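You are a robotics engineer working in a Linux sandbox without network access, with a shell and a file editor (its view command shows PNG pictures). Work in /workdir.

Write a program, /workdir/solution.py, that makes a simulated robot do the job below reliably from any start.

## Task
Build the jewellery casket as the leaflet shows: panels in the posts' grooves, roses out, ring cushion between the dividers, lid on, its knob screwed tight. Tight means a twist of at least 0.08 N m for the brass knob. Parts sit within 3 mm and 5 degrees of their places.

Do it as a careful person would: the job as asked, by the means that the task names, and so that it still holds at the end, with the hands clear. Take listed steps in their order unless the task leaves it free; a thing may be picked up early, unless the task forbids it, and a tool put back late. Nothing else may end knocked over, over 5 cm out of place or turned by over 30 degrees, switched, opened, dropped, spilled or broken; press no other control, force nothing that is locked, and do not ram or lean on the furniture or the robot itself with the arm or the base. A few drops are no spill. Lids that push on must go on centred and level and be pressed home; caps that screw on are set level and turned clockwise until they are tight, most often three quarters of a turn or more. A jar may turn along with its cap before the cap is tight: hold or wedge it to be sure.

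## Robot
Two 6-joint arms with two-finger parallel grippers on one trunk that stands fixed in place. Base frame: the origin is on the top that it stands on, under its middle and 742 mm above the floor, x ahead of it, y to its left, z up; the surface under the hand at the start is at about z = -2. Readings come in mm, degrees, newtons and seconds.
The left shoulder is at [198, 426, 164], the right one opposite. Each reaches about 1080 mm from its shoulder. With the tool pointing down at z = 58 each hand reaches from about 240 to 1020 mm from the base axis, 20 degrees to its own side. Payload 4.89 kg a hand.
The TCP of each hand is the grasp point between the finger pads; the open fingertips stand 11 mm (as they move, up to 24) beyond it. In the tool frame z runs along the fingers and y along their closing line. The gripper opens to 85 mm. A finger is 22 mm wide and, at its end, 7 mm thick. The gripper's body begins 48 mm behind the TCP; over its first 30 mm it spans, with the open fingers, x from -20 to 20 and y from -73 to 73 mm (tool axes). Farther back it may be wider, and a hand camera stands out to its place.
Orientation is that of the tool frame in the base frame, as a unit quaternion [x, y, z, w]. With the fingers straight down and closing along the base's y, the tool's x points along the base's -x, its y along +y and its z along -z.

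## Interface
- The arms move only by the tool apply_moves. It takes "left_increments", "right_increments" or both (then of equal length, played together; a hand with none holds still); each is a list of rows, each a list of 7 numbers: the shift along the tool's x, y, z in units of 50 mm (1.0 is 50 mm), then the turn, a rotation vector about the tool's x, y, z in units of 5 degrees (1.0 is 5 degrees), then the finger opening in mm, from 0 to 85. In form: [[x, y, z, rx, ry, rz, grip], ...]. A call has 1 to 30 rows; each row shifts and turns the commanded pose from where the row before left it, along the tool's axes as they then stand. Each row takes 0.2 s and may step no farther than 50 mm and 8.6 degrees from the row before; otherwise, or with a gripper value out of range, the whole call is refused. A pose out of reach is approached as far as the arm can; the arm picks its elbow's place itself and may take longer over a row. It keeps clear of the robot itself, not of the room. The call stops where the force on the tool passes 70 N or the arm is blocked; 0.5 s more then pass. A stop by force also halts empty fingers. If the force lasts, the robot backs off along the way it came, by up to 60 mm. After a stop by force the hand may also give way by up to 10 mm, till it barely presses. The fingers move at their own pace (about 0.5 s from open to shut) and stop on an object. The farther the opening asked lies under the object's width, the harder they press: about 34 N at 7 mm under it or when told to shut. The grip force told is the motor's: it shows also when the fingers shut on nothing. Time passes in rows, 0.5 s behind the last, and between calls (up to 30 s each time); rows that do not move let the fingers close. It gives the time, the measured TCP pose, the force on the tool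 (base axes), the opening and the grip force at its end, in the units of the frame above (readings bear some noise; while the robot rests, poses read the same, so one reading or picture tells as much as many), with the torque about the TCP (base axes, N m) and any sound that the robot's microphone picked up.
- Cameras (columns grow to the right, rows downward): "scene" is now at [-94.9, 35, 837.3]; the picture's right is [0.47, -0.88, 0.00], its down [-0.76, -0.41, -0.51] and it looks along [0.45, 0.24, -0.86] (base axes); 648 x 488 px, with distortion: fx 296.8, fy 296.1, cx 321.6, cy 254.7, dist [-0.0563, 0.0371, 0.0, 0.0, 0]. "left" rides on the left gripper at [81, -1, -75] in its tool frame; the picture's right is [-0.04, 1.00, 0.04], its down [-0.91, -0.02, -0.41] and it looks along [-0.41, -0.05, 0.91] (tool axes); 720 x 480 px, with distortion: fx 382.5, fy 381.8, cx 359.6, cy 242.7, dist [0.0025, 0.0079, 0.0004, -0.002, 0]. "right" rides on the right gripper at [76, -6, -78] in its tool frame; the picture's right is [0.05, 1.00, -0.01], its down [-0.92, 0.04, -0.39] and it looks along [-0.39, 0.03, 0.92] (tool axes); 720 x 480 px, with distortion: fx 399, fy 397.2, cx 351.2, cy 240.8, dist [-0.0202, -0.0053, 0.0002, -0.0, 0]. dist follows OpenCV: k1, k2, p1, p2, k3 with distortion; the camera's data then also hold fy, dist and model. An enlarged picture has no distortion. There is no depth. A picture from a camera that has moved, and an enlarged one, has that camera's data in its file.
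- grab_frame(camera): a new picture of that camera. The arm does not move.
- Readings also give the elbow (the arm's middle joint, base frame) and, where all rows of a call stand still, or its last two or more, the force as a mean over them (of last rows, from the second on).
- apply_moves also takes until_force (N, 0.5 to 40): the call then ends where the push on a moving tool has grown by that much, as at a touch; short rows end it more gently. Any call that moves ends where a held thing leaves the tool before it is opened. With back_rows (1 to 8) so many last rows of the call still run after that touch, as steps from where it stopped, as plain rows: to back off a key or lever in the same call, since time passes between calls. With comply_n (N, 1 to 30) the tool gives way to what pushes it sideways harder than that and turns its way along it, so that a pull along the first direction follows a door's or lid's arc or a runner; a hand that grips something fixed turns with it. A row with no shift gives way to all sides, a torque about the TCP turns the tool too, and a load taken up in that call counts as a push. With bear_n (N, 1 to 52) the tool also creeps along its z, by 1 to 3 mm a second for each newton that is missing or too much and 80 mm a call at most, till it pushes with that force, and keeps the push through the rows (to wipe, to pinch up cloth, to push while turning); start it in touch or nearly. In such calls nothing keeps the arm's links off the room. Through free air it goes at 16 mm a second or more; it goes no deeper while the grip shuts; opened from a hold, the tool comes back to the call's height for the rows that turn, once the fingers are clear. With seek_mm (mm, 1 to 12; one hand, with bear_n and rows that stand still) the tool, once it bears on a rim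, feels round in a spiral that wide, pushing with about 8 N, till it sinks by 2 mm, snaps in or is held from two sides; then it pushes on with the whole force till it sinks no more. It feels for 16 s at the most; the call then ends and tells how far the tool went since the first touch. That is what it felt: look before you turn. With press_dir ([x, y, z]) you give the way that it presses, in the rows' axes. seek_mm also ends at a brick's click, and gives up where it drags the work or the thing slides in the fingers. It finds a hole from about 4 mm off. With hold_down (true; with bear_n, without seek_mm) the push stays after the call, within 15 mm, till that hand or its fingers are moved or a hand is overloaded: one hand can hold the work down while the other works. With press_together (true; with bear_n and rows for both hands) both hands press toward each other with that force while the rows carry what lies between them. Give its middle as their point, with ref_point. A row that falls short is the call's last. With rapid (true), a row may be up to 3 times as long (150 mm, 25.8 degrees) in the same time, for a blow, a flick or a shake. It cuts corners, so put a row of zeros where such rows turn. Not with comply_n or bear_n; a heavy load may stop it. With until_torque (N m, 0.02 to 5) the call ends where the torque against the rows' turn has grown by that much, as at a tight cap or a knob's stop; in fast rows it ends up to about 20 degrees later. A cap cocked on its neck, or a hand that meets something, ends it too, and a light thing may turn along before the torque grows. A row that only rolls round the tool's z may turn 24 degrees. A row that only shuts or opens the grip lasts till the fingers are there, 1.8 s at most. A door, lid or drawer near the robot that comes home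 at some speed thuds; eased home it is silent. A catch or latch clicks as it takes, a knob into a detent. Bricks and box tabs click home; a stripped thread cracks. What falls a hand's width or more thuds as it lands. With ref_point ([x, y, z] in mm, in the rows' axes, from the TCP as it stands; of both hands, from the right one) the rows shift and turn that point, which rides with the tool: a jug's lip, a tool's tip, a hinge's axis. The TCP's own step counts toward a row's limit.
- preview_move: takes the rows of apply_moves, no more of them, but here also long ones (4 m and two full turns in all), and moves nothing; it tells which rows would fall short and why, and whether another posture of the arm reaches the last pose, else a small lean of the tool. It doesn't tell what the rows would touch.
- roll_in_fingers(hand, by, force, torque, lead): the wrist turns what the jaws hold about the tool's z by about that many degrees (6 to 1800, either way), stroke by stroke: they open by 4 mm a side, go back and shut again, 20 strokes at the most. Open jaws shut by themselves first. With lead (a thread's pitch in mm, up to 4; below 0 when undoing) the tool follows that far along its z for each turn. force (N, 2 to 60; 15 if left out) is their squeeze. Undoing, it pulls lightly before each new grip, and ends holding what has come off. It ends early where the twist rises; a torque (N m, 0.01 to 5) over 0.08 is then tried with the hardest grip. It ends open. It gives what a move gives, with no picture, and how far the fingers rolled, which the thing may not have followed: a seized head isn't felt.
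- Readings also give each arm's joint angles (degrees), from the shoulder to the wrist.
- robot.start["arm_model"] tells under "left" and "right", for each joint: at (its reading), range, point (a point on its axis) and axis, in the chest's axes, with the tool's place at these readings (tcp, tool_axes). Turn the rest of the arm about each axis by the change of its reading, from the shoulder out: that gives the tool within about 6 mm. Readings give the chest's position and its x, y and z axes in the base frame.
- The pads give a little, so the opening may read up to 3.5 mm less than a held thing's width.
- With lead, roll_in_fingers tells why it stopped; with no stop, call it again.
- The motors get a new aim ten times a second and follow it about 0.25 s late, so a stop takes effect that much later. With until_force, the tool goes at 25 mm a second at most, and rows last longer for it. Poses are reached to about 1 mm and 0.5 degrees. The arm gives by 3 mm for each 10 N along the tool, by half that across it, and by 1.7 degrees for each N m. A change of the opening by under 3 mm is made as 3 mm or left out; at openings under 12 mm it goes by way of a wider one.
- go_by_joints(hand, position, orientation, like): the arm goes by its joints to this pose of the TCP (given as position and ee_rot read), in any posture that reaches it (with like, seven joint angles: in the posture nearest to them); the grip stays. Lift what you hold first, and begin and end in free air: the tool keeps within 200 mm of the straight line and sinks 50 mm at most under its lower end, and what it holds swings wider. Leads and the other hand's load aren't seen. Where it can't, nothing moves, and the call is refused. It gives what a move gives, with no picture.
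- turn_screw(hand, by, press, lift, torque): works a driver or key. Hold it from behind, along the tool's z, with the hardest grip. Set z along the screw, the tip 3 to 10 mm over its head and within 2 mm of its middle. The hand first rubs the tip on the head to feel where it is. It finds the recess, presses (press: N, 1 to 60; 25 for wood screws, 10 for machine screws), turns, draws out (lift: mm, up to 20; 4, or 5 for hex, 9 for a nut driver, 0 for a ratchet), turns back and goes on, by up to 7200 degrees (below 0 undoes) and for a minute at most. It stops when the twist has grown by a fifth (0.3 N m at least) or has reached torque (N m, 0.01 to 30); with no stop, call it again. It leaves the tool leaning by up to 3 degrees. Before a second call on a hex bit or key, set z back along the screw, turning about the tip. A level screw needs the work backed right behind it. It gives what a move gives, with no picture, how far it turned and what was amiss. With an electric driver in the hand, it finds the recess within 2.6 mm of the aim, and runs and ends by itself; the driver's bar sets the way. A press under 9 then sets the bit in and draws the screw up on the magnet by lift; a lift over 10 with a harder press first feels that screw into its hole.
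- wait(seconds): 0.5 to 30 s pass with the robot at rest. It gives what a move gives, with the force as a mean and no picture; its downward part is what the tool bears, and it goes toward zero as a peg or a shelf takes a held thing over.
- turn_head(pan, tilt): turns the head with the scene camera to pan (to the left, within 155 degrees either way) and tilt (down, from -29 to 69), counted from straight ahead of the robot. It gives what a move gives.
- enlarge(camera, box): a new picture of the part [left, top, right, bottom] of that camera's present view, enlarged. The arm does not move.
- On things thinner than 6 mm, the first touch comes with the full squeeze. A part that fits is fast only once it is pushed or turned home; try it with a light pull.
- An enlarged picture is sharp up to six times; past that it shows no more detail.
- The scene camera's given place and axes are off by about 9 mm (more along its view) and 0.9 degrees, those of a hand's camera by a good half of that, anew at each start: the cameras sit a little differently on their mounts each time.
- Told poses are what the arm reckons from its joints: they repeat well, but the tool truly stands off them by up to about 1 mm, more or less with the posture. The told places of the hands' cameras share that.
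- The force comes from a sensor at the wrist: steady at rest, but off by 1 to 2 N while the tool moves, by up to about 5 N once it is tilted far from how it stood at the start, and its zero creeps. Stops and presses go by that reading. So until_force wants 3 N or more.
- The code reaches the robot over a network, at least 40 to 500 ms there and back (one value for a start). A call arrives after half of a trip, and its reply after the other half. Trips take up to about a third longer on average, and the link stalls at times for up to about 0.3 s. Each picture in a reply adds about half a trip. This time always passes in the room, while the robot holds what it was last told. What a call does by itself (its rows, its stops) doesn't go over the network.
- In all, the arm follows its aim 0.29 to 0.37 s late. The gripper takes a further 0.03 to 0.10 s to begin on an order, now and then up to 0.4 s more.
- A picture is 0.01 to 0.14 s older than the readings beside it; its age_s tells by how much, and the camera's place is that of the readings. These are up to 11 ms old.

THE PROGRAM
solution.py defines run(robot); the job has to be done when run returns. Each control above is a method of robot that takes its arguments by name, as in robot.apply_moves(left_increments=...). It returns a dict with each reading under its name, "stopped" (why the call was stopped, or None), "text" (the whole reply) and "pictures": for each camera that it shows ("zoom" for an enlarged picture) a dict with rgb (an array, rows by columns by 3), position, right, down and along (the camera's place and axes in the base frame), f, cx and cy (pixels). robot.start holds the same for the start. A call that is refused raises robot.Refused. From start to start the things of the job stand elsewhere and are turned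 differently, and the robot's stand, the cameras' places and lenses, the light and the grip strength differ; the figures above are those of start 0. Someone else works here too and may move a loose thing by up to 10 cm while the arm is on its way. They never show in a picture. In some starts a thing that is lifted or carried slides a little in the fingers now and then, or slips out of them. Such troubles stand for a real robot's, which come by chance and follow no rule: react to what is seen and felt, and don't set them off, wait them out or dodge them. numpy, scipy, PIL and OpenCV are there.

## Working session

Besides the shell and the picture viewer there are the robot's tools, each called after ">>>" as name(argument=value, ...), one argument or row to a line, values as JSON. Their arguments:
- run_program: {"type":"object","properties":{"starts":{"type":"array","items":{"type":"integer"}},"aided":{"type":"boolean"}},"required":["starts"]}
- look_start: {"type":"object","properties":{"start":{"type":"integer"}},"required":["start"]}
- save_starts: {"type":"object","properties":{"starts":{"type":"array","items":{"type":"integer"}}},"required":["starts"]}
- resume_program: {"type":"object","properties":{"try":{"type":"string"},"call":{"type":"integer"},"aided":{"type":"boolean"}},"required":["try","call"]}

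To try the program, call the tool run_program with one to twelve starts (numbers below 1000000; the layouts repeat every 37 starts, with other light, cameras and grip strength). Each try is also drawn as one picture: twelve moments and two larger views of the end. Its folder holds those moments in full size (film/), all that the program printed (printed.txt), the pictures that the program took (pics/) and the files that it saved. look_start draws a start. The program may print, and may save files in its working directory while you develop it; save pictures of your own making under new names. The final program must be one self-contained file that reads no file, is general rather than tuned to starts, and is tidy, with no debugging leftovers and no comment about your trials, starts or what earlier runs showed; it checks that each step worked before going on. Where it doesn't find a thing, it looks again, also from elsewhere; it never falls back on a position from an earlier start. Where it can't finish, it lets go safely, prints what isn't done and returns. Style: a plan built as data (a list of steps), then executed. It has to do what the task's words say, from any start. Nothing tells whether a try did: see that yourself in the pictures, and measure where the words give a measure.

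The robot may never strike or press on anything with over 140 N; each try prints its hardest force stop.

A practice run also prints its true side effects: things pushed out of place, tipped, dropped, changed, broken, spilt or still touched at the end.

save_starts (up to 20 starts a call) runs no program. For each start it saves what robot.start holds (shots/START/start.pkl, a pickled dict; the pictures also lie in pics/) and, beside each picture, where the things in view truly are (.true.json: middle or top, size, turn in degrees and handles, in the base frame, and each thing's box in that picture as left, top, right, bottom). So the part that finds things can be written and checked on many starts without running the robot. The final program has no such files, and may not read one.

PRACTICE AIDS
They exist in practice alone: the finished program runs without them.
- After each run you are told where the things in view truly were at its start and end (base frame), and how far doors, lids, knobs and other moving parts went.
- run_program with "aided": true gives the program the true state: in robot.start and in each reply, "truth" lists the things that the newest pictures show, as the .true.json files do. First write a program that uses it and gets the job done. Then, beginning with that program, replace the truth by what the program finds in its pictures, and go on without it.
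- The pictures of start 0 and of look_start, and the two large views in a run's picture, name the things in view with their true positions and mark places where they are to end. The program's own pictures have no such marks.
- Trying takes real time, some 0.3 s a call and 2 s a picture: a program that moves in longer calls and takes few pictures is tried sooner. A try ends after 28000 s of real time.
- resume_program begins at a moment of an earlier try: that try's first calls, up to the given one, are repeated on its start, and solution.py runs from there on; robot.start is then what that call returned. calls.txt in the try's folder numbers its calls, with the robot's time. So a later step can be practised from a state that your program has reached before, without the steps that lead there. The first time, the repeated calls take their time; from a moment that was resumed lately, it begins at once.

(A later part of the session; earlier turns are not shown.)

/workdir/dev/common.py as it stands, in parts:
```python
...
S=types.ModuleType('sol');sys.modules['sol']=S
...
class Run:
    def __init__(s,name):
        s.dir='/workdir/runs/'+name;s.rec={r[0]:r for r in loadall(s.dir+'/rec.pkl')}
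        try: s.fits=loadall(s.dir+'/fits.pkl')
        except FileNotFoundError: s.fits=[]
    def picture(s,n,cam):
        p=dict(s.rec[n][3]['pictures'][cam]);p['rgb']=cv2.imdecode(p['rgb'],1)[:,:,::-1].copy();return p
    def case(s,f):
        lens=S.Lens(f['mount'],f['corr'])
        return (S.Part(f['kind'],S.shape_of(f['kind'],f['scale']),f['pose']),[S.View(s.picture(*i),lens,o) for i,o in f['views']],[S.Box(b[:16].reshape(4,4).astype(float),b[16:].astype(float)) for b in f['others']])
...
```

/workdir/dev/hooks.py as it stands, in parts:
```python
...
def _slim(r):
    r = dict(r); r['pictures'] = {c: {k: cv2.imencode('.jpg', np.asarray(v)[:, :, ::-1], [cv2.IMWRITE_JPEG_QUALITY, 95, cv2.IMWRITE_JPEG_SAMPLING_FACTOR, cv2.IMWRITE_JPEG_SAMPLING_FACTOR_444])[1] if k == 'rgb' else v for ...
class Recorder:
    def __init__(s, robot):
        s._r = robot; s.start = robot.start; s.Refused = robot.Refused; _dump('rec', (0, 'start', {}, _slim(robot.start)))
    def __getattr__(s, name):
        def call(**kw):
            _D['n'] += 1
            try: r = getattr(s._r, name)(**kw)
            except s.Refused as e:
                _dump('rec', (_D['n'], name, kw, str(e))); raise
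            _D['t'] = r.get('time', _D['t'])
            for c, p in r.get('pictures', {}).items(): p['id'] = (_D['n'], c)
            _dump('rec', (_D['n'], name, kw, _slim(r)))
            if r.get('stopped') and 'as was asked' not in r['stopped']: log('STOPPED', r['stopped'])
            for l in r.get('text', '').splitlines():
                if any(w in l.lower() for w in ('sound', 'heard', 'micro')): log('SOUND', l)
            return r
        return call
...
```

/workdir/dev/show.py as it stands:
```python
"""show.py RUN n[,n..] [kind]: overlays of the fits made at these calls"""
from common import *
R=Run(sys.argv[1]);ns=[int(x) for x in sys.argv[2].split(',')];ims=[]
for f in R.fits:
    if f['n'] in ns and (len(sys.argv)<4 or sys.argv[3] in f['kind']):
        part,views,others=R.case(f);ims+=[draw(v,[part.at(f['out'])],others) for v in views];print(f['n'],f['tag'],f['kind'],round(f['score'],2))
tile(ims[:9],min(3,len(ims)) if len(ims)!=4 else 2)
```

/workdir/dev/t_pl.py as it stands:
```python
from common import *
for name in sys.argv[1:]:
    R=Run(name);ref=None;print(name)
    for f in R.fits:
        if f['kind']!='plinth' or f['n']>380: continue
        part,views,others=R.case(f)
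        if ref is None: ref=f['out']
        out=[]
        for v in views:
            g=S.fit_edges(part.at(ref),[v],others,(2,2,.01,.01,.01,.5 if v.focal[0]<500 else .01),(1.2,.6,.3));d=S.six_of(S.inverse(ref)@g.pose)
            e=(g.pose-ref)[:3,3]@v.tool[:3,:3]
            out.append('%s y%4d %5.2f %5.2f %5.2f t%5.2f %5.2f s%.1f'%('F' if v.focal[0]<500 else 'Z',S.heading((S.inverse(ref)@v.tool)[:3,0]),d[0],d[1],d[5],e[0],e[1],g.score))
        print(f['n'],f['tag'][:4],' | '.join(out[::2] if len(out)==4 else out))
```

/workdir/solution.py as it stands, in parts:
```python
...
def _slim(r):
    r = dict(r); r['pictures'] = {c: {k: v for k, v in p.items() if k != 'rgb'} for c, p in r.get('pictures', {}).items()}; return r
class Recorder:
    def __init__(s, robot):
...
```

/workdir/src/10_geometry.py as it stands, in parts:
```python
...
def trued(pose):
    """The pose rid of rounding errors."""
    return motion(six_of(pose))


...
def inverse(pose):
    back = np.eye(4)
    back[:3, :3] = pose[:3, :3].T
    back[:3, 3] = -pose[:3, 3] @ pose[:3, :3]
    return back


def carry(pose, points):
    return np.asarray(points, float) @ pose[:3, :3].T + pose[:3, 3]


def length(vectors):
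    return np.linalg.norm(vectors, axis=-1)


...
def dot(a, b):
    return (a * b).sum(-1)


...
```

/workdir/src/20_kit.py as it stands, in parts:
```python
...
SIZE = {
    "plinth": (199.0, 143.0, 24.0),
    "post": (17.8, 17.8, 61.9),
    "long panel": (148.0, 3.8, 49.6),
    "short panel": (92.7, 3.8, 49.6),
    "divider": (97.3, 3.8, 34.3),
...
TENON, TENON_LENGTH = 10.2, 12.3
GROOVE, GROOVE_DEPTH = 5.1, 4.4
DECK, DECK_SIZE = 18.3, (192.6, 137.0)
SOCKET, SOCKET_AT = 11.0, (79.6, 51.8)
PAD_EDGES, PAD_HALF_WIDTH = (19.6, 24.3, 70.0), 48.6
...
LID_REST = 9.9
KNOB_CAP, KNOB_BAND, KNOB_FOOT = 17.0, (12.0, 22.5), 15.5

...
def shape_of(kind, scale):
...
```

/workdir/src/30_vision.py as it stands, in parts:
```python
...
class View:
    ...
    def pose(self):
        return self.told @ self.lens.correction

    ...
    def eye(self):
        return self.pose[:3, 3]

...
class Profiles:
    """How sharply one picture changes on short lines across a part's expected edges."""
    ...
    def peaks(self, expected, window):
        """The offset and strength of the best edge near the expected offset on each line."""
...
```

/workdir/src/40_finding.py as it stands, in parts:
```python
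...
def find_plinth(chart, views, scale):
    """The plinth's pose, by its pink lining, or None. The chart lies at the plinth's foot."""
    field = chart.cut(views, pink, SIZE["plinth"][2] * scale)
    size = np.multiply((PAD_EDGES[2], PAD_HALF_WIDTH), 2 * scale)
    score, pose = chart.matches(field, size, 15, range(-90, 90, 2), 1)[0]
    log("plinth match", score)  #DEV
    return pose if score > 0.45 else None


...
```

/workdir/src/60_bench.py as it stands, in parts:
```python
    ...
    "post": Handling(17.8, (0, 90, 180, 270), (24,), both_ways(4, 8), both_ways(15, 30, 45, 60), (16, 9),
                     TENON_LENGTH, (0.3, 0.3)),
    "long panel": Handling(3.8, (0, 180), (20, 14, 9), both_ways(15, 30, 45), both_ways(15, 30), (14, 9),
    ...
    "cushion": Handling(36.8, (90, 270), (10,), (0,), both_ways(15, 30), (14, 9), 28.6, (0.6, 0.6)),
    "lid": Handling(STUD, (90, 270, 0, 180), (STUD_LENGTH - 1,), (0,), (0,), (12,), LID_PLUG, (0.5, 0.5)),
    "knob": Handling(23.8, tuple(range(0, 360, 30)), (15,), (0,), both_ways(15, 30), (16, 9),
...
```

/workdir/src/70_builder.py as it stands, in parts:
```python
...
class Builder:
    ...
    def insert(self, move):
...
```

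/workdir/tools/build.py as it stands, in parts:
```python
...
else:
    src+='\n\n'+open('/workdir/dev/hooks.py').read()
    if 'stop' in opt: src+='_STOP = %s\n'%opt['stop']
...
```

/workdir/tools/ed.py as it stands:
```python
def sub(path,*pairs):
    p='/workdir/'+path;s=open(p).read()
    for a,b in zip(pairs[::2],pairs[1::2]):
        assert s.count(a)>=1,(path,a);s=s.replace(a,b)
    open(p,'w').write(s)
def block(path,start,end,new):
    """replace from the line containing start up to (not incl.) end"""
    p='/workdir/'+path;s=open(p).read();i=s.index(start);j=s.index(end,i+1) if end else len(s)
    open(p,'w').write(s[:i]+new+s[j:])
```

```bash
cd /workdir && python - <<'EOF'
import sys;sys.path.insert(0,'tools')
from ed import *
block('dev/hooks.py',"    r = dict(r); r['pictures']","class Recorder","    r = dict(r); r['pictures'] = {c: {k: v for k, v in p.items() if k != 'rgb'} for c, p in r.get('pictures', {}).items()}; return r\n")
sub('dev/common.py',"cv2.imdecode(p['rgb'],1)","cv2.imread(s.files[n])",
"        try: s.fits","        s.files=dict(zip([n for n,r in s.rec.items() if r[1] in('grab_frame','enlarge') and isinstance(r[3],dict)][::-1],sorted(glob.glob(s.dir+'/pics/*.png'),key=lambda f:-int(f.split('/')[-1].split('_')[0]))))\n        try: s.fits")
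EOF
python dev/t_pl.py 009_start0 007_start9; python dev/show.py 009_start0 282,294,295
```

```text
009_start0
49 run. F y -18 -0.37  0.01 -0.02 t-0.35  0.11 s0.8 | F y -88 -0.01 -0.03  0.00 t 0.03  0.01 s0.8 | F y-158  0.30  0.01 -0.01 t-0.28 -0.09 s0.8
114 inse F y   0  0.03 -0.27  0.06 t 0.03  0.27 s0.8 | Z y   0  0.09 -0.05 -0.00 t 0.09  0.05 s0.9
129 insp F y -44  0.06 -0.26  0.05 t 0.22  0.15 s0.7 | F y-135  0.80  0.05  0.12 t-0.60 -0.53 s0.8
149 inse F y 179 -0.48 -0.24  0.04 t 0.48 -0.24 s0.8 | Z y 179 -0.61 -0.22  0.00 t 0.61 -0.22 s0.8
165 insp F y -45 -0.66  0.02  0.17 t-0.47  0.46 s0.8 | F y-134 -0.21 -0.32  0.13 t 0.37 -0.07 s0.8
185 inse F y -89 -0.62 -0.12  0.06 t 0.12  0.62 s0.8 | Z y -89 -0.65  0.31  0.00 t-0.31  0.65 s0.9
199 insp F y -44 -0.71  0.01 -0.01 t-0.50  0.49 s0.8 | F y-134 -0.39  0.20  0.08 t 0.13  0.41 s0.8
220 inse F y -90  0.41 -0.27  0.11 t 0.27 -0.41 s0.8 | Z y -90 -0.18 -0.32 -0.00 t 0.32  0.18 s0.9
237 insp F y -44  0.64 -0.29  0.06 t 0.65 -0.24 s0.8 | F y-135  0.71 -0.19 -0.05 t-0.36 -0.63 s0.8
258 inse F y   0 -0.47 -0.30  0.10 t-0.47  0.30 s0.8 | Z y   0 -0.42  1.06  0.00 t-0.43 -1.05 s1.0
274 insp F y -45 -0.07 -0.33  0.11 t 0.18  0.28 s0.8 | F y-134  0.03  0.00  0.00 t-0.03 -0.02 s0.7
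295 inse F y 179  0.44  0.16  0.07 t-0.44  0.17 s0.8 | Z y 179  0.19 -1.34  0.00 t-0.20 -1.34 s1.0
007_start9
49 run. F y -20 -0.10  0.04 -0.03 t-0.11  0.00 s0.8 | F y -90 -0.07 -0.03  0.02 t 0.03  0.07 s0.8 | F y-160  0.14 -0.01  0.03 t-0.12 -0.05 s0.8
114 inse F y   0  0.04  0.06 -0.07 t 0.04 -0.06 s0.8 | Z y   0 -0.07 -0.39  0.00 t-0.07  0.39 s0.9
134 insp F y -44  0.09  0.25 -0.03 t-0.11 -0.24 s0.8 | F y-134  0.29  0.08 -0.08 t-0.26 -0.15 s0.8
157 inse F y-179 -0.29  0.23 -0.02 t 0.29  0.23 s0.9 | Z y-179 -0.55  0.07  0.00 t 0.55  0.07 s0.9
174 insp F y -44 -0.63  0.30  0.15 t-0.65  0.23 s0.8 | F y-134 -0.30  0.23  0.02 t 0.05  0.37 s0.8
258 inse F y   0  0.07  0.50  0.05 t 0.07 -0.50 s0.9 | Z y   0  0.08  0.32 -0.00 t 0.08 -0.32 s0.9
272 insp F y -45  0.20  0.47 -0.02 t-0.18 -0.47 s0.8 | F y-134  0.36  0.51 -0.08 t-0.61  0.11 s0.9
296 inse F y-179 -0.35  0.71 -0.10 t 0.34  0.71 s0.8 | Z y-179 -0.62  0.94  0.00 t 0.61  0.94 s0.9
311 insp F y -44 -0.77  0.80 -0.04 t-1.09 -0.02 s0.9 | F y-134 -0.28  0.48  0.04 t-0.14  0.54 s0.8
331 inse F y   0 -0.24  0.22  0.01 t-0.24 -0.22 s0.9 | Z y   0 -0.31 -0.35  0.00 t-0.31  0.35 s1.0
347 insp F y -44 -0.28 -0.01  0.07 t-0.19  0.21 s0.8 | F y-134  0.33  0.17  0.09 t-0.35 -0.11 s0.8
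371 inse F y-179  0.24  0.72  0.05 t-0.24  0.72 s0.8 | Z y-179 -0.03  1.10  0.00 t 0.03  1.10 s1.0
282 pick.measure long panel 0.77
294 check_hold.measure long panel 0.94
294 insert.check_hold long panel 0.97
295 insert.measure plinth 0.68
```

View /workdir/view/a.png

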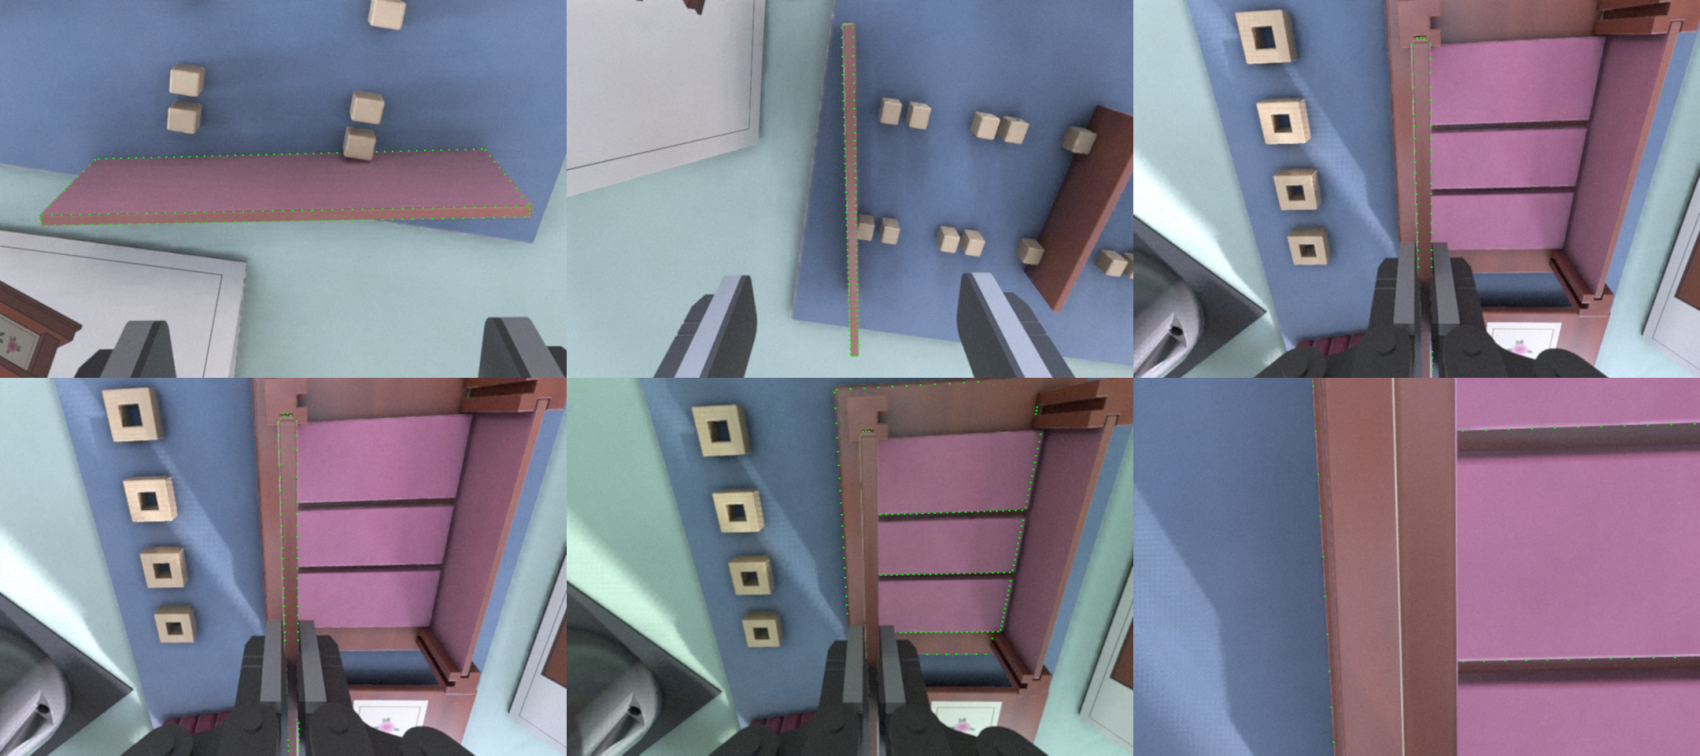

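```bash
cd /workdir && cat > dev/dims.py <<'EOF'
"""joint least squares of a kind's dimensions over logged zoom fits"""
from common import *
def get(p): return S.SIZE[p[1]][p[2]] if p[0]=='SIZE' else (S.__dict__[p[0]] if len(p)==1 else S.__dict__[p[0]][p[1]])
def put(p,v):
    rep=lambda t,i:tuple(v if j==i else x for j,x in enumerate(t))
    if p[0]=='SIZE': S.SIZE[p[1]]=rep(S.SIZE[p[1]],p[2])
    else: S.__dict__[p[0]]=v if len(p)==1 else rep(S.__dict__[p[0]],p[1])
sz=lambda k,*i:[('SIZE',k,j) for j in i]
PAR={'post':sz('post',0)+[('GROOVE',),('GROOVE_DEPTH',),('TENON_LENGTH',),('TENON',)]+sz('post',2),
 'plinth':[('SOCKET',),('SOCKET_AT',0),('SOCKET_AT',1),('PAD_EDGES',0),('PAD_EDGES',1),('PAD_EDGES',2),('PAD_HALF_WIDTH',)]+sz('plinth',2),
 'lid':sz('lid',0,1)+[('LID_PLUG',),('INLAY',0),('INLAY',1)],'knob':sz('knob',0)+[('KNOB_CAP',),('KNOB_BAND',0),('KNOB_BAND',1),('KNOB_FOOT',)]}
runs=[Run(n) for n in sys.argv[2:]]
for kind in sys.argv[1].split(','):
    ps=PAR.get(kind,sz(kind,0,1,2));tot=[0,0]
    for R in runs:
        N=np.eye(len(ps))*1.;b=np.zeros(len(ps));cnt=0
        for f in R.fits:
            if f['kind']!=kind or len(f['views'])<2 or f['score']<.5 or f['tag'].startswith('insert') or f['n']>430 and '007' in R.dir: continue
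            part,views,others=R.case(f);part.pose=S.trued(f['out']);E=part.shape.edges;D=[]
            for p in ps:
                v=get(p);put(p,v+1e-4);D.append((S.shape_of(kind,f['scale']).edges[:,:3]-E[:,:3])/1e-4);put(p,v)
            rows=[];y=[];w=[]
            for v in views:
                L=S.Profiles(part,v,others,1.2)
                if not L.count: continue
                o,s=L.peaks(np.zeros(L.count),.5);loc=S.carry(S.inverse(part.pose),L.points);ac=L.across@part.pose[:3,:3]
                idx=S.length(loc[:,None]-E[None,:,:3]).argmin(1)
                rows.append(np.c_[ac,np.radians(np.cross(loc,ac)),np.array([S.dot(d[idx],ac) for d in D]).T]);y.append(o)
                w.append(np.clip(s/.4,0,1)**2/np.hypot(.1,.4*L.pixel)**2/(1+(o/.8)**2)**2/4*((np.abs(loc[:,0])<90)&(np.abs(loc[:,1])<62)|(kind!='plinth')))
            A=np.vstack(rows);y=np.concatenate(y);w=np.concatenate(w);H=A.T@(A*w[:,None]);g=A.T@(y*w);K=np.linalg.inv(H[:6,:6]+np.eye(6)*.1)
            N+=H[6:,6:]-H[6:,:6]@K@H[:6,6:];b+=g[6:]-H[6:,:6]@K@g[:6];cnt+=1
        if cnt: print(' ',kind,R.dir[-11:],'k %.3f'%f['scale'],cnt,np.array([get(p) for p in ps])+np.linalg.solve(N,b))
        tot=[tot[0]+N,tot[1]+b]
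    print(kind,'was',[get(p) for p in ps],'->',np.array([get(p) for p in ps])+np.linalg.solve(*tot))
EOF
python dev/dims.py "post,plinth,long panel,short panel,divider" 007_start9 009_start0 009_start13 009_start14
```

```text
  post /007_start9 k 0.984 9 [17.79  4.89  4.37 13.2  10.   62.78]
  post /009_start0 k 1.003 8 [17.77  4.89  4.34 13.27  9.79 62.74]
  post 009_start13 k 0.949 9 [17.8   4.92  4.44 13.04 10.08 62.61]
  post 009_start14 k 0.994 8 [17.78  4.83  4.38 12.3  10.07 61.93]
post was [17.8, 5.1, 4.4, 12.3, 10.2, 61.9] -> [17.79  4.88  4.38 13.1  10.02 62.67]
  plinth /007_start9 k 0.984 7 [11.02 79.48 51.65 19.66 24.02 69.73 48.25 24.67]
  plinth /009_start0 k 1.003 6 [10.9  79.38 51.53 19.62 24.11 69.74 48.27 24.75]
  plinth 009_start13 k 0.949 10 [11.16 79.52 51.75 19.64 24.14 69.77 48.32 24.62]
  plinth 009_start14 k 0.994 4 [10.93 79.43 51.62 19.93 23.74 69.77 48.46 24.42]
plinth was [11.0, 79.6, 51.8, 19.6, 24.3, 70.0, 48.6, 24.0] -> [11.   79.47 51.63 19.66 24.07 69.76 48.3  24.67]
  long panel /007_start9 k 0.984 4 [148.01   3.87  48.83]
  long panel /009_start0 k 1.003 3 [148.38   4.01  49.91]
  long panel 009_start13 k 0.949 3 [147.89   3.77  50.24]
long panel was [148.0, 3.8, 49.6] -> [148.02   3.87  49.43]
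  short panel /007_start9 k 0.984 1 [92.35  3.77 49.14]
  short panel 009_start13 k 0.949 4 [92.71  3.88 49.47]
short panel was [92.7, 3.8, 49.6] -> [92.59  3.87 49.39]
  divider 009_start13 k 0.949 3 [96.82  3.88 33.67]
divider was [97.3, 3.8, 34.3] -> [96.84  3.88 33.72]
```

```bash
cd /workdir && ls -la . src dev tools && wc -l src/* && cat src/10_geometry.py src/20_kit.py
```

```text
.:
total 112
drwxr-xr-x 10 agent agent  4096 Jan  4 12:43 .
drwxr-xr-x 22 root  root   4096 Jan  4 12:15 ..
drwxr-xr-x  2 agent agent  4096 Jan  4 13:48 dev
drwxr-xr-x  2 agent agent  4096 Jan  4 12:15 pics
drwxr-xr-x 17 agent agent  4096 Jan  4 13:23 runs
drwxr-xr-x 39 agent agent  4096 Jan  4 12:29 shots
-rw-r--r--  1 agent agent 71699 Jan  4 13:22 solution.py
drwxr-xr-x  2 agent agent  4096 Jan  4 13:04 src
drwxr-xr-x  3 agent agent  4096 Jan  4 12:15 start0
drwxr-xr-x  2 agent agent  4096 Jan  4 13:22 tools
drwxr-xr-x  2 agent agent  4096 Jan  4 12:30 view

dev:
total 72
drwxr-xr-x  2 agent agent 4096 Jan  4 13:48 .
drwxr-xr-x 10 agent agent 4096 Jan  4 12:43 ..
-rw-r--r--  1 agent agent 3065 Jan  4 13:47 common.py
-rw-r--r--  1 agent agent 2524 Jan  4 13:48 dims.py
-rw-r--r--  1 agent agent 1312 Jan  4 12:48 fit_board.py
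-rw-r--r--  1 agent agent 3550 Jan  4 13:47 hooks.py
-rw-r--r--  1 agent agent 3138 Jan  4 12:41 metro.py
-rw-r--r--  1 agent agent 2044 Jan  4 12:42 metro2.py
-rw-r--r--  1 agent agent 1448 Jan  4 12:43 metro3.py
-rw-r--r--  1 agent agent 1939 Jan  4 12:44 metro4.py
-rw-r--r--  1 agent agent  452 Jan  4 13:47 show.py
-rw-r--r--  1 agent agent 1542 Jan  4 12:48 t.py
-rw-r--r--  1 agent agent 1161 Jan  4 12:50 t_find.py
-rw-r--r--  1 agent agent 1133 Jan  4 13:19 t_joint.py
-rw-r--r--  1 agent agent  722 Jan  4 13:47 t_pl.py
-rw-r--r--  1 agent agent 1430 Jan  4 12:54 t_plan.py
-rw-r--r--  1 agent agent 1447 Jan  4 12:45 tones.py
-rw-r--r--  1 agent agent 1426 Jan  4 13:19 x_hop.py

src:
total 92
drwxr-xr-x  2 agent agent  4096 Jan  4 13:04 .
drwxr-xr-x 10 agent agent  4096 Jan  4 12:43 ..
-rw-r--r--  1 agent agent  4833 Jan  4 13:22 10_geometry.py
-rw-r--r--  1 agent agent  9308 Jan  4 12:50 20_kit.py
-rw-r--r--  1 agent agent  9859 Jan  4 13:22 30_vision.py
-rw-r--r--  1 agent agent 10883 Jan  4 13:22 40_finding.py
-rw-r--r--  1 agent agent  6945 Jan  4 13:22 50_arm.py
-rw-r--r--  1 agent agent  9322 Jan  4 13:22 60_bench.py
-rw-r--r--  1 agent agent 16985 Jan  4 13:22 70_builder.py

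tools:
total 40
drwxr-xr-x  2 agent agent 4096 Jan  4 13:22 .
drwxr-xr-x 10 agent agent 4096 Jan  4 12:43 ..
-rw-r--r--  1 agent agent  921 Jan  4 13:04 build.py
-rw-r--r--  1 agent agent  422 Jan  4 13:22 ed.py
-rw-r--r--  1 agent agent 1449 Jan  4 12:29 layouts.py
-rwxr-xr-x  1 agent agent  184 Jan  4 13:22 lg.sh
-rw-r--r--  1 agent agent  363 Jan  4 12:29 mont.py
-rw-r--r--  1 agent agent  560 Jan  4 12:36 showlog.py
-rw-r--r--  1 agent agent  357 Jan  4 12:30 tile.py
-rw-r--r--  1 agent agent 1607 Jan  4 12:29 xlib.py
  161 src/10_geometry.py
  217 src/20_kit.py
  201 src/30_vision.py
  221 src/40_finding.py
  135 src/50_arm.py
  191 src/60_bench.py
  330 src/70_builder.py
 1456 total
"""Builds the jewellery casket as its leaflet shows.

The hand camera is first calibrated on the lid's inlay. The parts are then found in a survey of
the work board, measured closely by fitting their edges, and put in place one by one under
force guard. PLAN lists the steps; each is checked by touch and by sight before the next.
Lengths are in mm, angles in degrees, poses are 4 x 4 matrices in the base frame.
"""
import itertools
from dataclasses import dataclass
from functools import cache, cached_property

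import cv2
import numpy as np
from scipy import ndimage
from scipy.optimize import least_squares
from scipy.spatial.transform import Rotation

X, Y, Z = np.eye(3)
SQUARE = np.array([[1.0, 1.0], [-1.0, 1.0], [-1.0, -1.0], [1.0, -1.0]])
CUBE = np.array(list(itertools.product((-1.0, 1.0), repeat=3)))


class Trouble(Exception):
    """A step did not go as it should; the step is tried anew after a fresh look."""


# ---------------------------------------------------------------------------- geometry

def shift(x=0.0, y=0.0, z=0.0):
    pose = np.eye(4)
    pose[:3, 3] = x, y, z
    return pose


def turn(axis, degrees=1.0):
    pose = np.eye(4)
    pose[:3, :3] = cv2.Rodrigues(np.radians(np.asarray(axis, float) * degrees))[0]
    return pose


def motion(six):
    """The pose for a shift and a rotation vector."""
    return shift(*six[:3]) @ turn(six[3:6])


def six_of(pose):
    return np.r_[pose[:3, 3], Rotation.from_matrix(pose[:3, :3]).as_rotvec(degrees=True)]


def trued(pose):
    """The pose rid of rounding errors."""
    return motion(six_of(pose))


def frame(origin, z_axis, x_hint):
    """The pose at origin with this z axis, and its x axis as near to x_hint as can be."""
    z_axis = unit(z_axis)
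    y_axis = unit(np.cross(z_axis, x_hint))
    pose = shift(*origin)
    pose[:3, :3] = np.column_stack([np.cross(y_axis, z_axis), y_axis, z_axis])
    return pose


def inverse(pose):
    back = np.eye(4)
    back[:3, :3] = pose[:3, :3].T
    back[:3, 3] = -pose[:3, 3] @ pose[:3, :3]
    return back


def carry(pose, points):
    return np.asarray(points, float) @ pose[:3, :3].T + pose[:3, 3]


def length(vectors):
    return np.linalg.norm(vectors, axis=-1)


def unit(vectors):
    vectors = np.asarray(vectors, float)
    return vectors / np.maximum(length(vectors), 1e-9)[..., None]


def dot(a, b):
    return (a * b).sum(-1)


def heading(vector):
    return np.degrees(np.arctan2(vector[1], vector[0]))


def angle_between(a, b):
    return np.degrees(np.arccos(np.clip(dot(unit(a), unit(b)), -1, 1)))


def wrapped(degrees):
    return (degrees + 180) % 360 - 180


def apart(a, b):
    """Distance and angle between two poses."""
    six = six_of(inverse(a) @ b)
    return length(six[:3]), length(six[3:])


def raised(pose, height):
    return shift(z=height) @ pose


def pointing_down(position, yaw):
    """The tool pose with the fingers straight down and the tool's x at this heading."""
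    return shift(*position) @ turn(Z, yaw) @ turn(X, 180)


@dataclass
class Box:
    pose: np.ndarray
    half: np.ndarray

    @staticmethod
    def between(a, b):
        a, b = np.asarray(a, float), np.asarray(b, float)
        return Box(shift(*(a + b) / 2), np.abs(b - a) / 2)

    def moved(self, pose):
        return Box(pose @ self.pose, self.half)

    def grown(self, margin):
        return Box(self.pose, self.half + margin)

    def corners(self):
        return carry(self.pose, CUBE * self.half)

    def skin(self, step):
        """Points spread over the surface."""
        axes = [np.linspace(-1, 1, int(np.ceil(2 * half / step)) + 1) for half in self.half]
        grid = np.stack(np.meshgrid(*axes), -1).reshape(-1, 3)
        return carry(self.pose, grid[np.abs(grid).max(1) > 0.999] * self.half)

    def distance(self, points):
        """Distance of points from the surface, below zero inside."""
        out = np.abs(carry(inverse(self.pose), points)) - self.half
        return length(np.maximum(out, 0)) + np.minimum(out.max(-1), 0)

    def hides(self, eye, points):
        """Which of the points have this box between them and the eye."""
        back = inverse(self.pose)
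        eye = carry(back, eye)
        rays = carry(back, points) - eye
        rays[rays == 0] = 1e-9
        low, high = (-self.half - eye) / rays, (self.half - eye) / rays
        enter, leave = np.minimum(low, high).max(-1), np.maximum(low, high).min(-1)
        return (enter < leave) & (enter < 1) & (leave > 0)


def clearance(points, boxes, enough=15.0):
    """The least distance of the points from the boxes, capped at enough."""
    middle = (points.min(0) + points.max(0)) / 2
    radius = length(points - middle).max()
    near = [box for box in boxes if box.distance(middle) < radius + enough]
    return min([enough] + [box.distance(points).min() for box in near])
# ---------------------------------------------------------------------------- the kit
# The parts' proportions; the kit's true size is measured as one scale factor.
# Each part's frame lies in the middle of its foot, z up as it stands in the casket.

SIZE = {
    "plinth": (199.0, 143.0, 24.0),
    "post": (17.8, 17.8, 61.9),
    "long panel": (148.0, 3.8, 49.6),
    "short panel": (92.7, 3.8, 49.6),
    "divider": (97.3, 3.8, 34.3),
    "cushion": (36.8, 95.2, 29.7),
    "lid": (190.8, 135.3, 13.9),
    "knob": (23.8, 23.8, 25.7),
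}
PANELS = ("long panel", "short panel")
BOARDS = PANELS + ("divider",)
TENON, TENON_LENGTH = 10.2, 12.3
GROOVE, GROOVE_DEPTH = 5.1, 4.4
DECK, DECK_SIZE = 18.3, (192.6, 137.0)
SOCKET, SOCKET_AT = 11.0, (79.6, 51.8)
PAD_EDGES, PAD_HALF_WIDTH = (19.6, 24.3, 70.0), 48.6
LID_PLUG, INLAY, STUD, STUD_LENGTH = 5.9, (169.44, 59.98), 4.8, 7.9
LID_REST = 9.9
KNOB_CAP, KNOB_BAND, KNOB_FOOT = 17.0, (12.0, 22.5), 15.5

# The work board, in the frame in which the plinth lies on it: +y runs toward the leaflet.
BOARD, BOARD_MIDDLE, BOARD_THICKNESS = (675.0, 308.0), (0.0, -39.7), 9.0
FITTINGS = (    # x, y, width, depth, height
    [(x, -144.0, 27.5, 27.5, 13.5) for x in (-77.4, -25.8, 25.8, 77.4)]
    + [(x, -154.2 + 45.75 * slot + side, 11.5, 9.0, 10.0)
       for x in (-260.2, -196.9) for slot in range(6) for side in (-6.8, 6.8)]
    + [(x, 29.0, 8.0, 79.0, LID_REST) for x in (175.0, 274.0)])

ANY, DARKER, PALER = range(3)    # how the picture changes outward across an edge


class Shape:
    """A part as solid boxes and as points along its edges."""

    def __init__(self, scale):
        self.scale = scale
        self.boxes = []
        self.edges = np.zeros((0, 17))

    def box(self, a, b):
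        self.boxes.append(Box.between(np.multiply(a, self.scale), np.multiply(b, self.scale)))

    def edge(self, a, b, face, other, radius, step, change=ANY, outward=None):
        """An edge from a to b between two faces with these normals, rounded by radius."""
        a, b = np.asarray(a, float), np.asarray(b, float)
        span = length(b - a)
        trim = min(radius + 0.8, span / 2) / span
        at = np.linspace(trim, 1 - trim, int(np.ceil(span * (1 - 2 * trim) / step)) + 1)
        outward = other if outward is None else outward
        rest = np.r_[unit(b - a), face, other, outward, radius * self.scale, change]
        rows = [np.r_[(a + (b - a) * t) * self.scale, rest] for t in at]
        self.edges = np.vstack([self.edges, rows])

    def rim(self, corners, z, face, radius, step, change=ANY, flat=False):
        """The edges round a level polygon; what lies left of its run is inside."""
        for a, b in zip(corners, np.roll(corners, -1, 0)):
            side = unit([b[1] - a[1], a[0] - b[0], 0])
            self.edge([*a, z], [*b, z], face, face if flat else side, radius, step, change, side)

    def prism(self, corners, low, high, radius, step):
        corners = np.asarray(corners, float)
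        self.rim(corners, high, Z, radius, step)
        self.rim(corners, low, -Z, radius, step)
        runs = np.roll(corners, -1, 0) - corners
        sides = unit(np.c_[runs[:, 1], -runs[:, 0], np.zeros(len(runs))])
        for corner, before, after in zip(corners, np.roll(sides, 1, 0), sides):
            if np.cross(before, after)[2] > 0:
                self.edge([*corner, low], [*corner, high], before, after, radius, 2 * step)

    def block(self, width, depth, low, high, radius, step):
        self.box((-width / 2, -depth / 2, low), (width / 2, depth / 2, high))
        self.prism(SQUARE * (width / 2, depth / 2), low, high, radius, step)

    def ring(self, diameter, z, upper, lower):
        """A circular edge between two faces whose normals rise by these angles."""
        for degrees in range(0, 360, 10):
            out, along = turn(Z, degrees)[:3, :2].T
            faces = [out * np.cos(rise) + Z * np.sin(rise) for rise in np.radians([upper, lower])]
            point = out * diameter / 2 + Z * z
            self.edge(point - along / 2, point + along / 2, *faces, 0, 1)


def post_shape(shape):
    """The grooves open toward +x and +y."""
    half, top = SIZE["post"][0] / 2, SIZE["post"][2]
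    lip, floor = GROOVE / 2, half - GROOVE_DEPTH
    shape.prism([(-half, -half), (half, -half), (half, -lip), (floor, -lip), (floor, lip),
                 (half, lip), (half, half), (lip, half), (lip, floor), (-lip, floor),
                 (-lip, half), (-half, half)], TENON_LENGTH, top, 0.4, 1.5)
    for a, b in (((-half, -half), (floor, floor)), ((-half, -half), (half, -lip)),
                 ((-half, -half), (-lip, half)), ((lip, lip), (half, half))):
        shape.box((*a, TENON_LENGTH), (*b, top))
    shape.block(TENON, TENON, 0, TENON_LENGTH + 1, 0.8, 1.5)


def plinth_shape(shape):
    width, depth, top = SIZE["plinth"]
    deck = np.divide(DECK_SIZE, 2)
    shape.box((-width / 2, -depth / 2, 0), (width / 2, depth / 2, 5))
    shape.box((*-deck, 0), (*deck, DECK))
    shape.rim(SQUARE * deck, DECK, Z, 0.5, 8)
    for corner in SQUARE:
        shape.rim(corner * SOCKET_AT + SQUARE[::-1] * SOCKET / 2, DECK, Z, 0.4, 2, DARKER)
    inner, near, far = PAD_EDGES
    for a, b in ((-far, -near), (-inner, inner), (near, far)):
        shape.box((a, -PAD_HALF_WIDTH, DECK), (b, PAD_HALF_WIDTH, top))
        shape.rim(SQUARE * ((b - a) / 2, PAD_HALF_WIDTH) + ((a + b) / 2, 0), top, Z, 1.0, 4, PALER)


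def lid_shape(shape):
    width, depth, top = SIZE["lid"]
    shape.block(width, depth, LID_PLUG, top, 2.0, 8)
    plug = np.subtract(SOCKET_AT, 3)
    shape.box((*-plug, 0), (*plug, LID_PLUG))
    shape.box((-STUD / 2, -STUD / 2, top), (STUD / 2, STUD / 2, top + STUD_LENGTH))
    shape.rim(SQUARE * INLAY / 2, top, Z, 0, 2, DARKER, flat=True)


def knob_shape(shape):
    across, _, top = SIZE["knob"]
    for diameter, low, high in ((across, *KNOB_BAND), (KNOB_CAP, KNOB_BAND[1], top),
                                (KNOB_FOOT, 0, KNOB_BAND[0])):
        for x, y in np.multiply(((0.46, 0.19), (0.35, 0.35), (0.19, 0.46)), diameter):
            shape.box((-x, -y, low), (x, y, high))
    shape.ring(KNOB_CAP, top, 90, 45)
    shape.ring(across, KNOB_BAND[1], 45, 0)
    shape.ring(across, KNOB_BAND[0], 0, -60)
    shape.ring(KNOB_FOOT, 0, 0, -90)


def shape_of(kind, scale):
    shape = Shape(scale)
    special = {"post": post_shape, "plinth": plinth_shape, "lid": lid_shape, "knob": knob_shape}
    if kind in special:
        special[kind](shape)
    else:
        width, depth, top = SIZE[kind]
        shape.block(width, depth, 0, top, 4.0 if kind == "cushion" else 0.4, 3)
    return shape


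def seats_of(kind, scale):
    """The places of a kind of part on the plinth, each as the list of poses that are right for it.

    A panel's roses face its +y."""
    x, y = np.multiply(SOCKET_AT, scale)
    deck, walls = DECK * scale, (DECK + SIZE["post"][2] - TENON_LENGTH) * scale
    if kind == "post":
        return [[shift(i * x, j * y, deck - TENON_LENGTH * scale) @ turn(Z, 180 + 90 * n)]
                for n, (i, j) in enumerate(SQUARE)]
    if kind == "long panel":
        return [[turn(Z, yaw) @ shift(0, y, deck)] for yaw in (0, 180)]
    if kind == "short panel":
        return [[turn(Z, yaw) @ shift(0, x, deck)] for yaw in (90, 270)]
    slot = (PAD_EDGES[0] + PAD_EDGES[1]) / 2 * scale
    spots = {"divider": [shift(-slot, 0, deck) @ turn(Z, 90), shift(slot, 0, deck) @ turn(Z, 90)],
             "cushion": [shift(z=SIZE["plinth"][2] * scale)],
             "lid": [shift(z=walls - LID_PLUG * scale)],
             "knob": [shift(z=walls + (SIZE["lid"][2] - LID_PLUG) * scale)]}[kind]
    return [[spot @ turn(Z, yaw) for yaw in range(0, 360, 30 if kind == "knob" else 180)]
            for spot in spots]


@dataclass(eq=False)
class Part:
    kind: str
    shape: Shape
    pose: np.ndarray

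    @property
    def size(self):
        return np.multiply(SIZE[self.kind], self.shape.scale)

    @property
    def middle(self):
        return carry(self.pose, Z * self.size[2] / 2)

    @property
    def top(self):
        return carry(self.pose, Z * self.size[2])

    @property
    def tilt(self):
        return angle_between(self.pose[:3, 2], Z)

    def at(self, pose):
        return Part(self.kind, self.shape, pose)

    def boxes(self):
        return [box.moved(self.pose) for box in self.shape.boxes]

    def hull(self):
        return Box(self.pose @ shift(z=self.size[2] / 2), self.size / 2)


# ---------------------------------------------------------------------------- the gripper

def tip_reach(opening):
    """How far the fingertips stand beyond the TCP: the fingers swing on 57 mm links."""
    return np.sqrt(57.0 ** 2 - (opening / 2 - 5.5) ** 2) - 33.0


def finger_boxes(opening):
    tip, gap = tip_reach(opening), opening / 2
    pieces = ((11, 0, 7, 0, 38), (8, 7, 13.5, 6, 45), (15, 0, 20, 36, 60), (19, 3, 38, 47, 75))
    return [Box.between((-half, side * (gap + inner), tip - start), (half, side * (gap + outer), tip - end))
            for half, inner, outer, start, end in pieces for side in (-1, 1)]


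HAND_BOXES = [Box.between((-20, -73, -78), (20, 73, -48)),      # links
              Box.between((-45, -55, -290), (45, 55, -75)),     # body and wrist
              Box.between((45, -35, -115), (108, 35, -62))]     # camera
```

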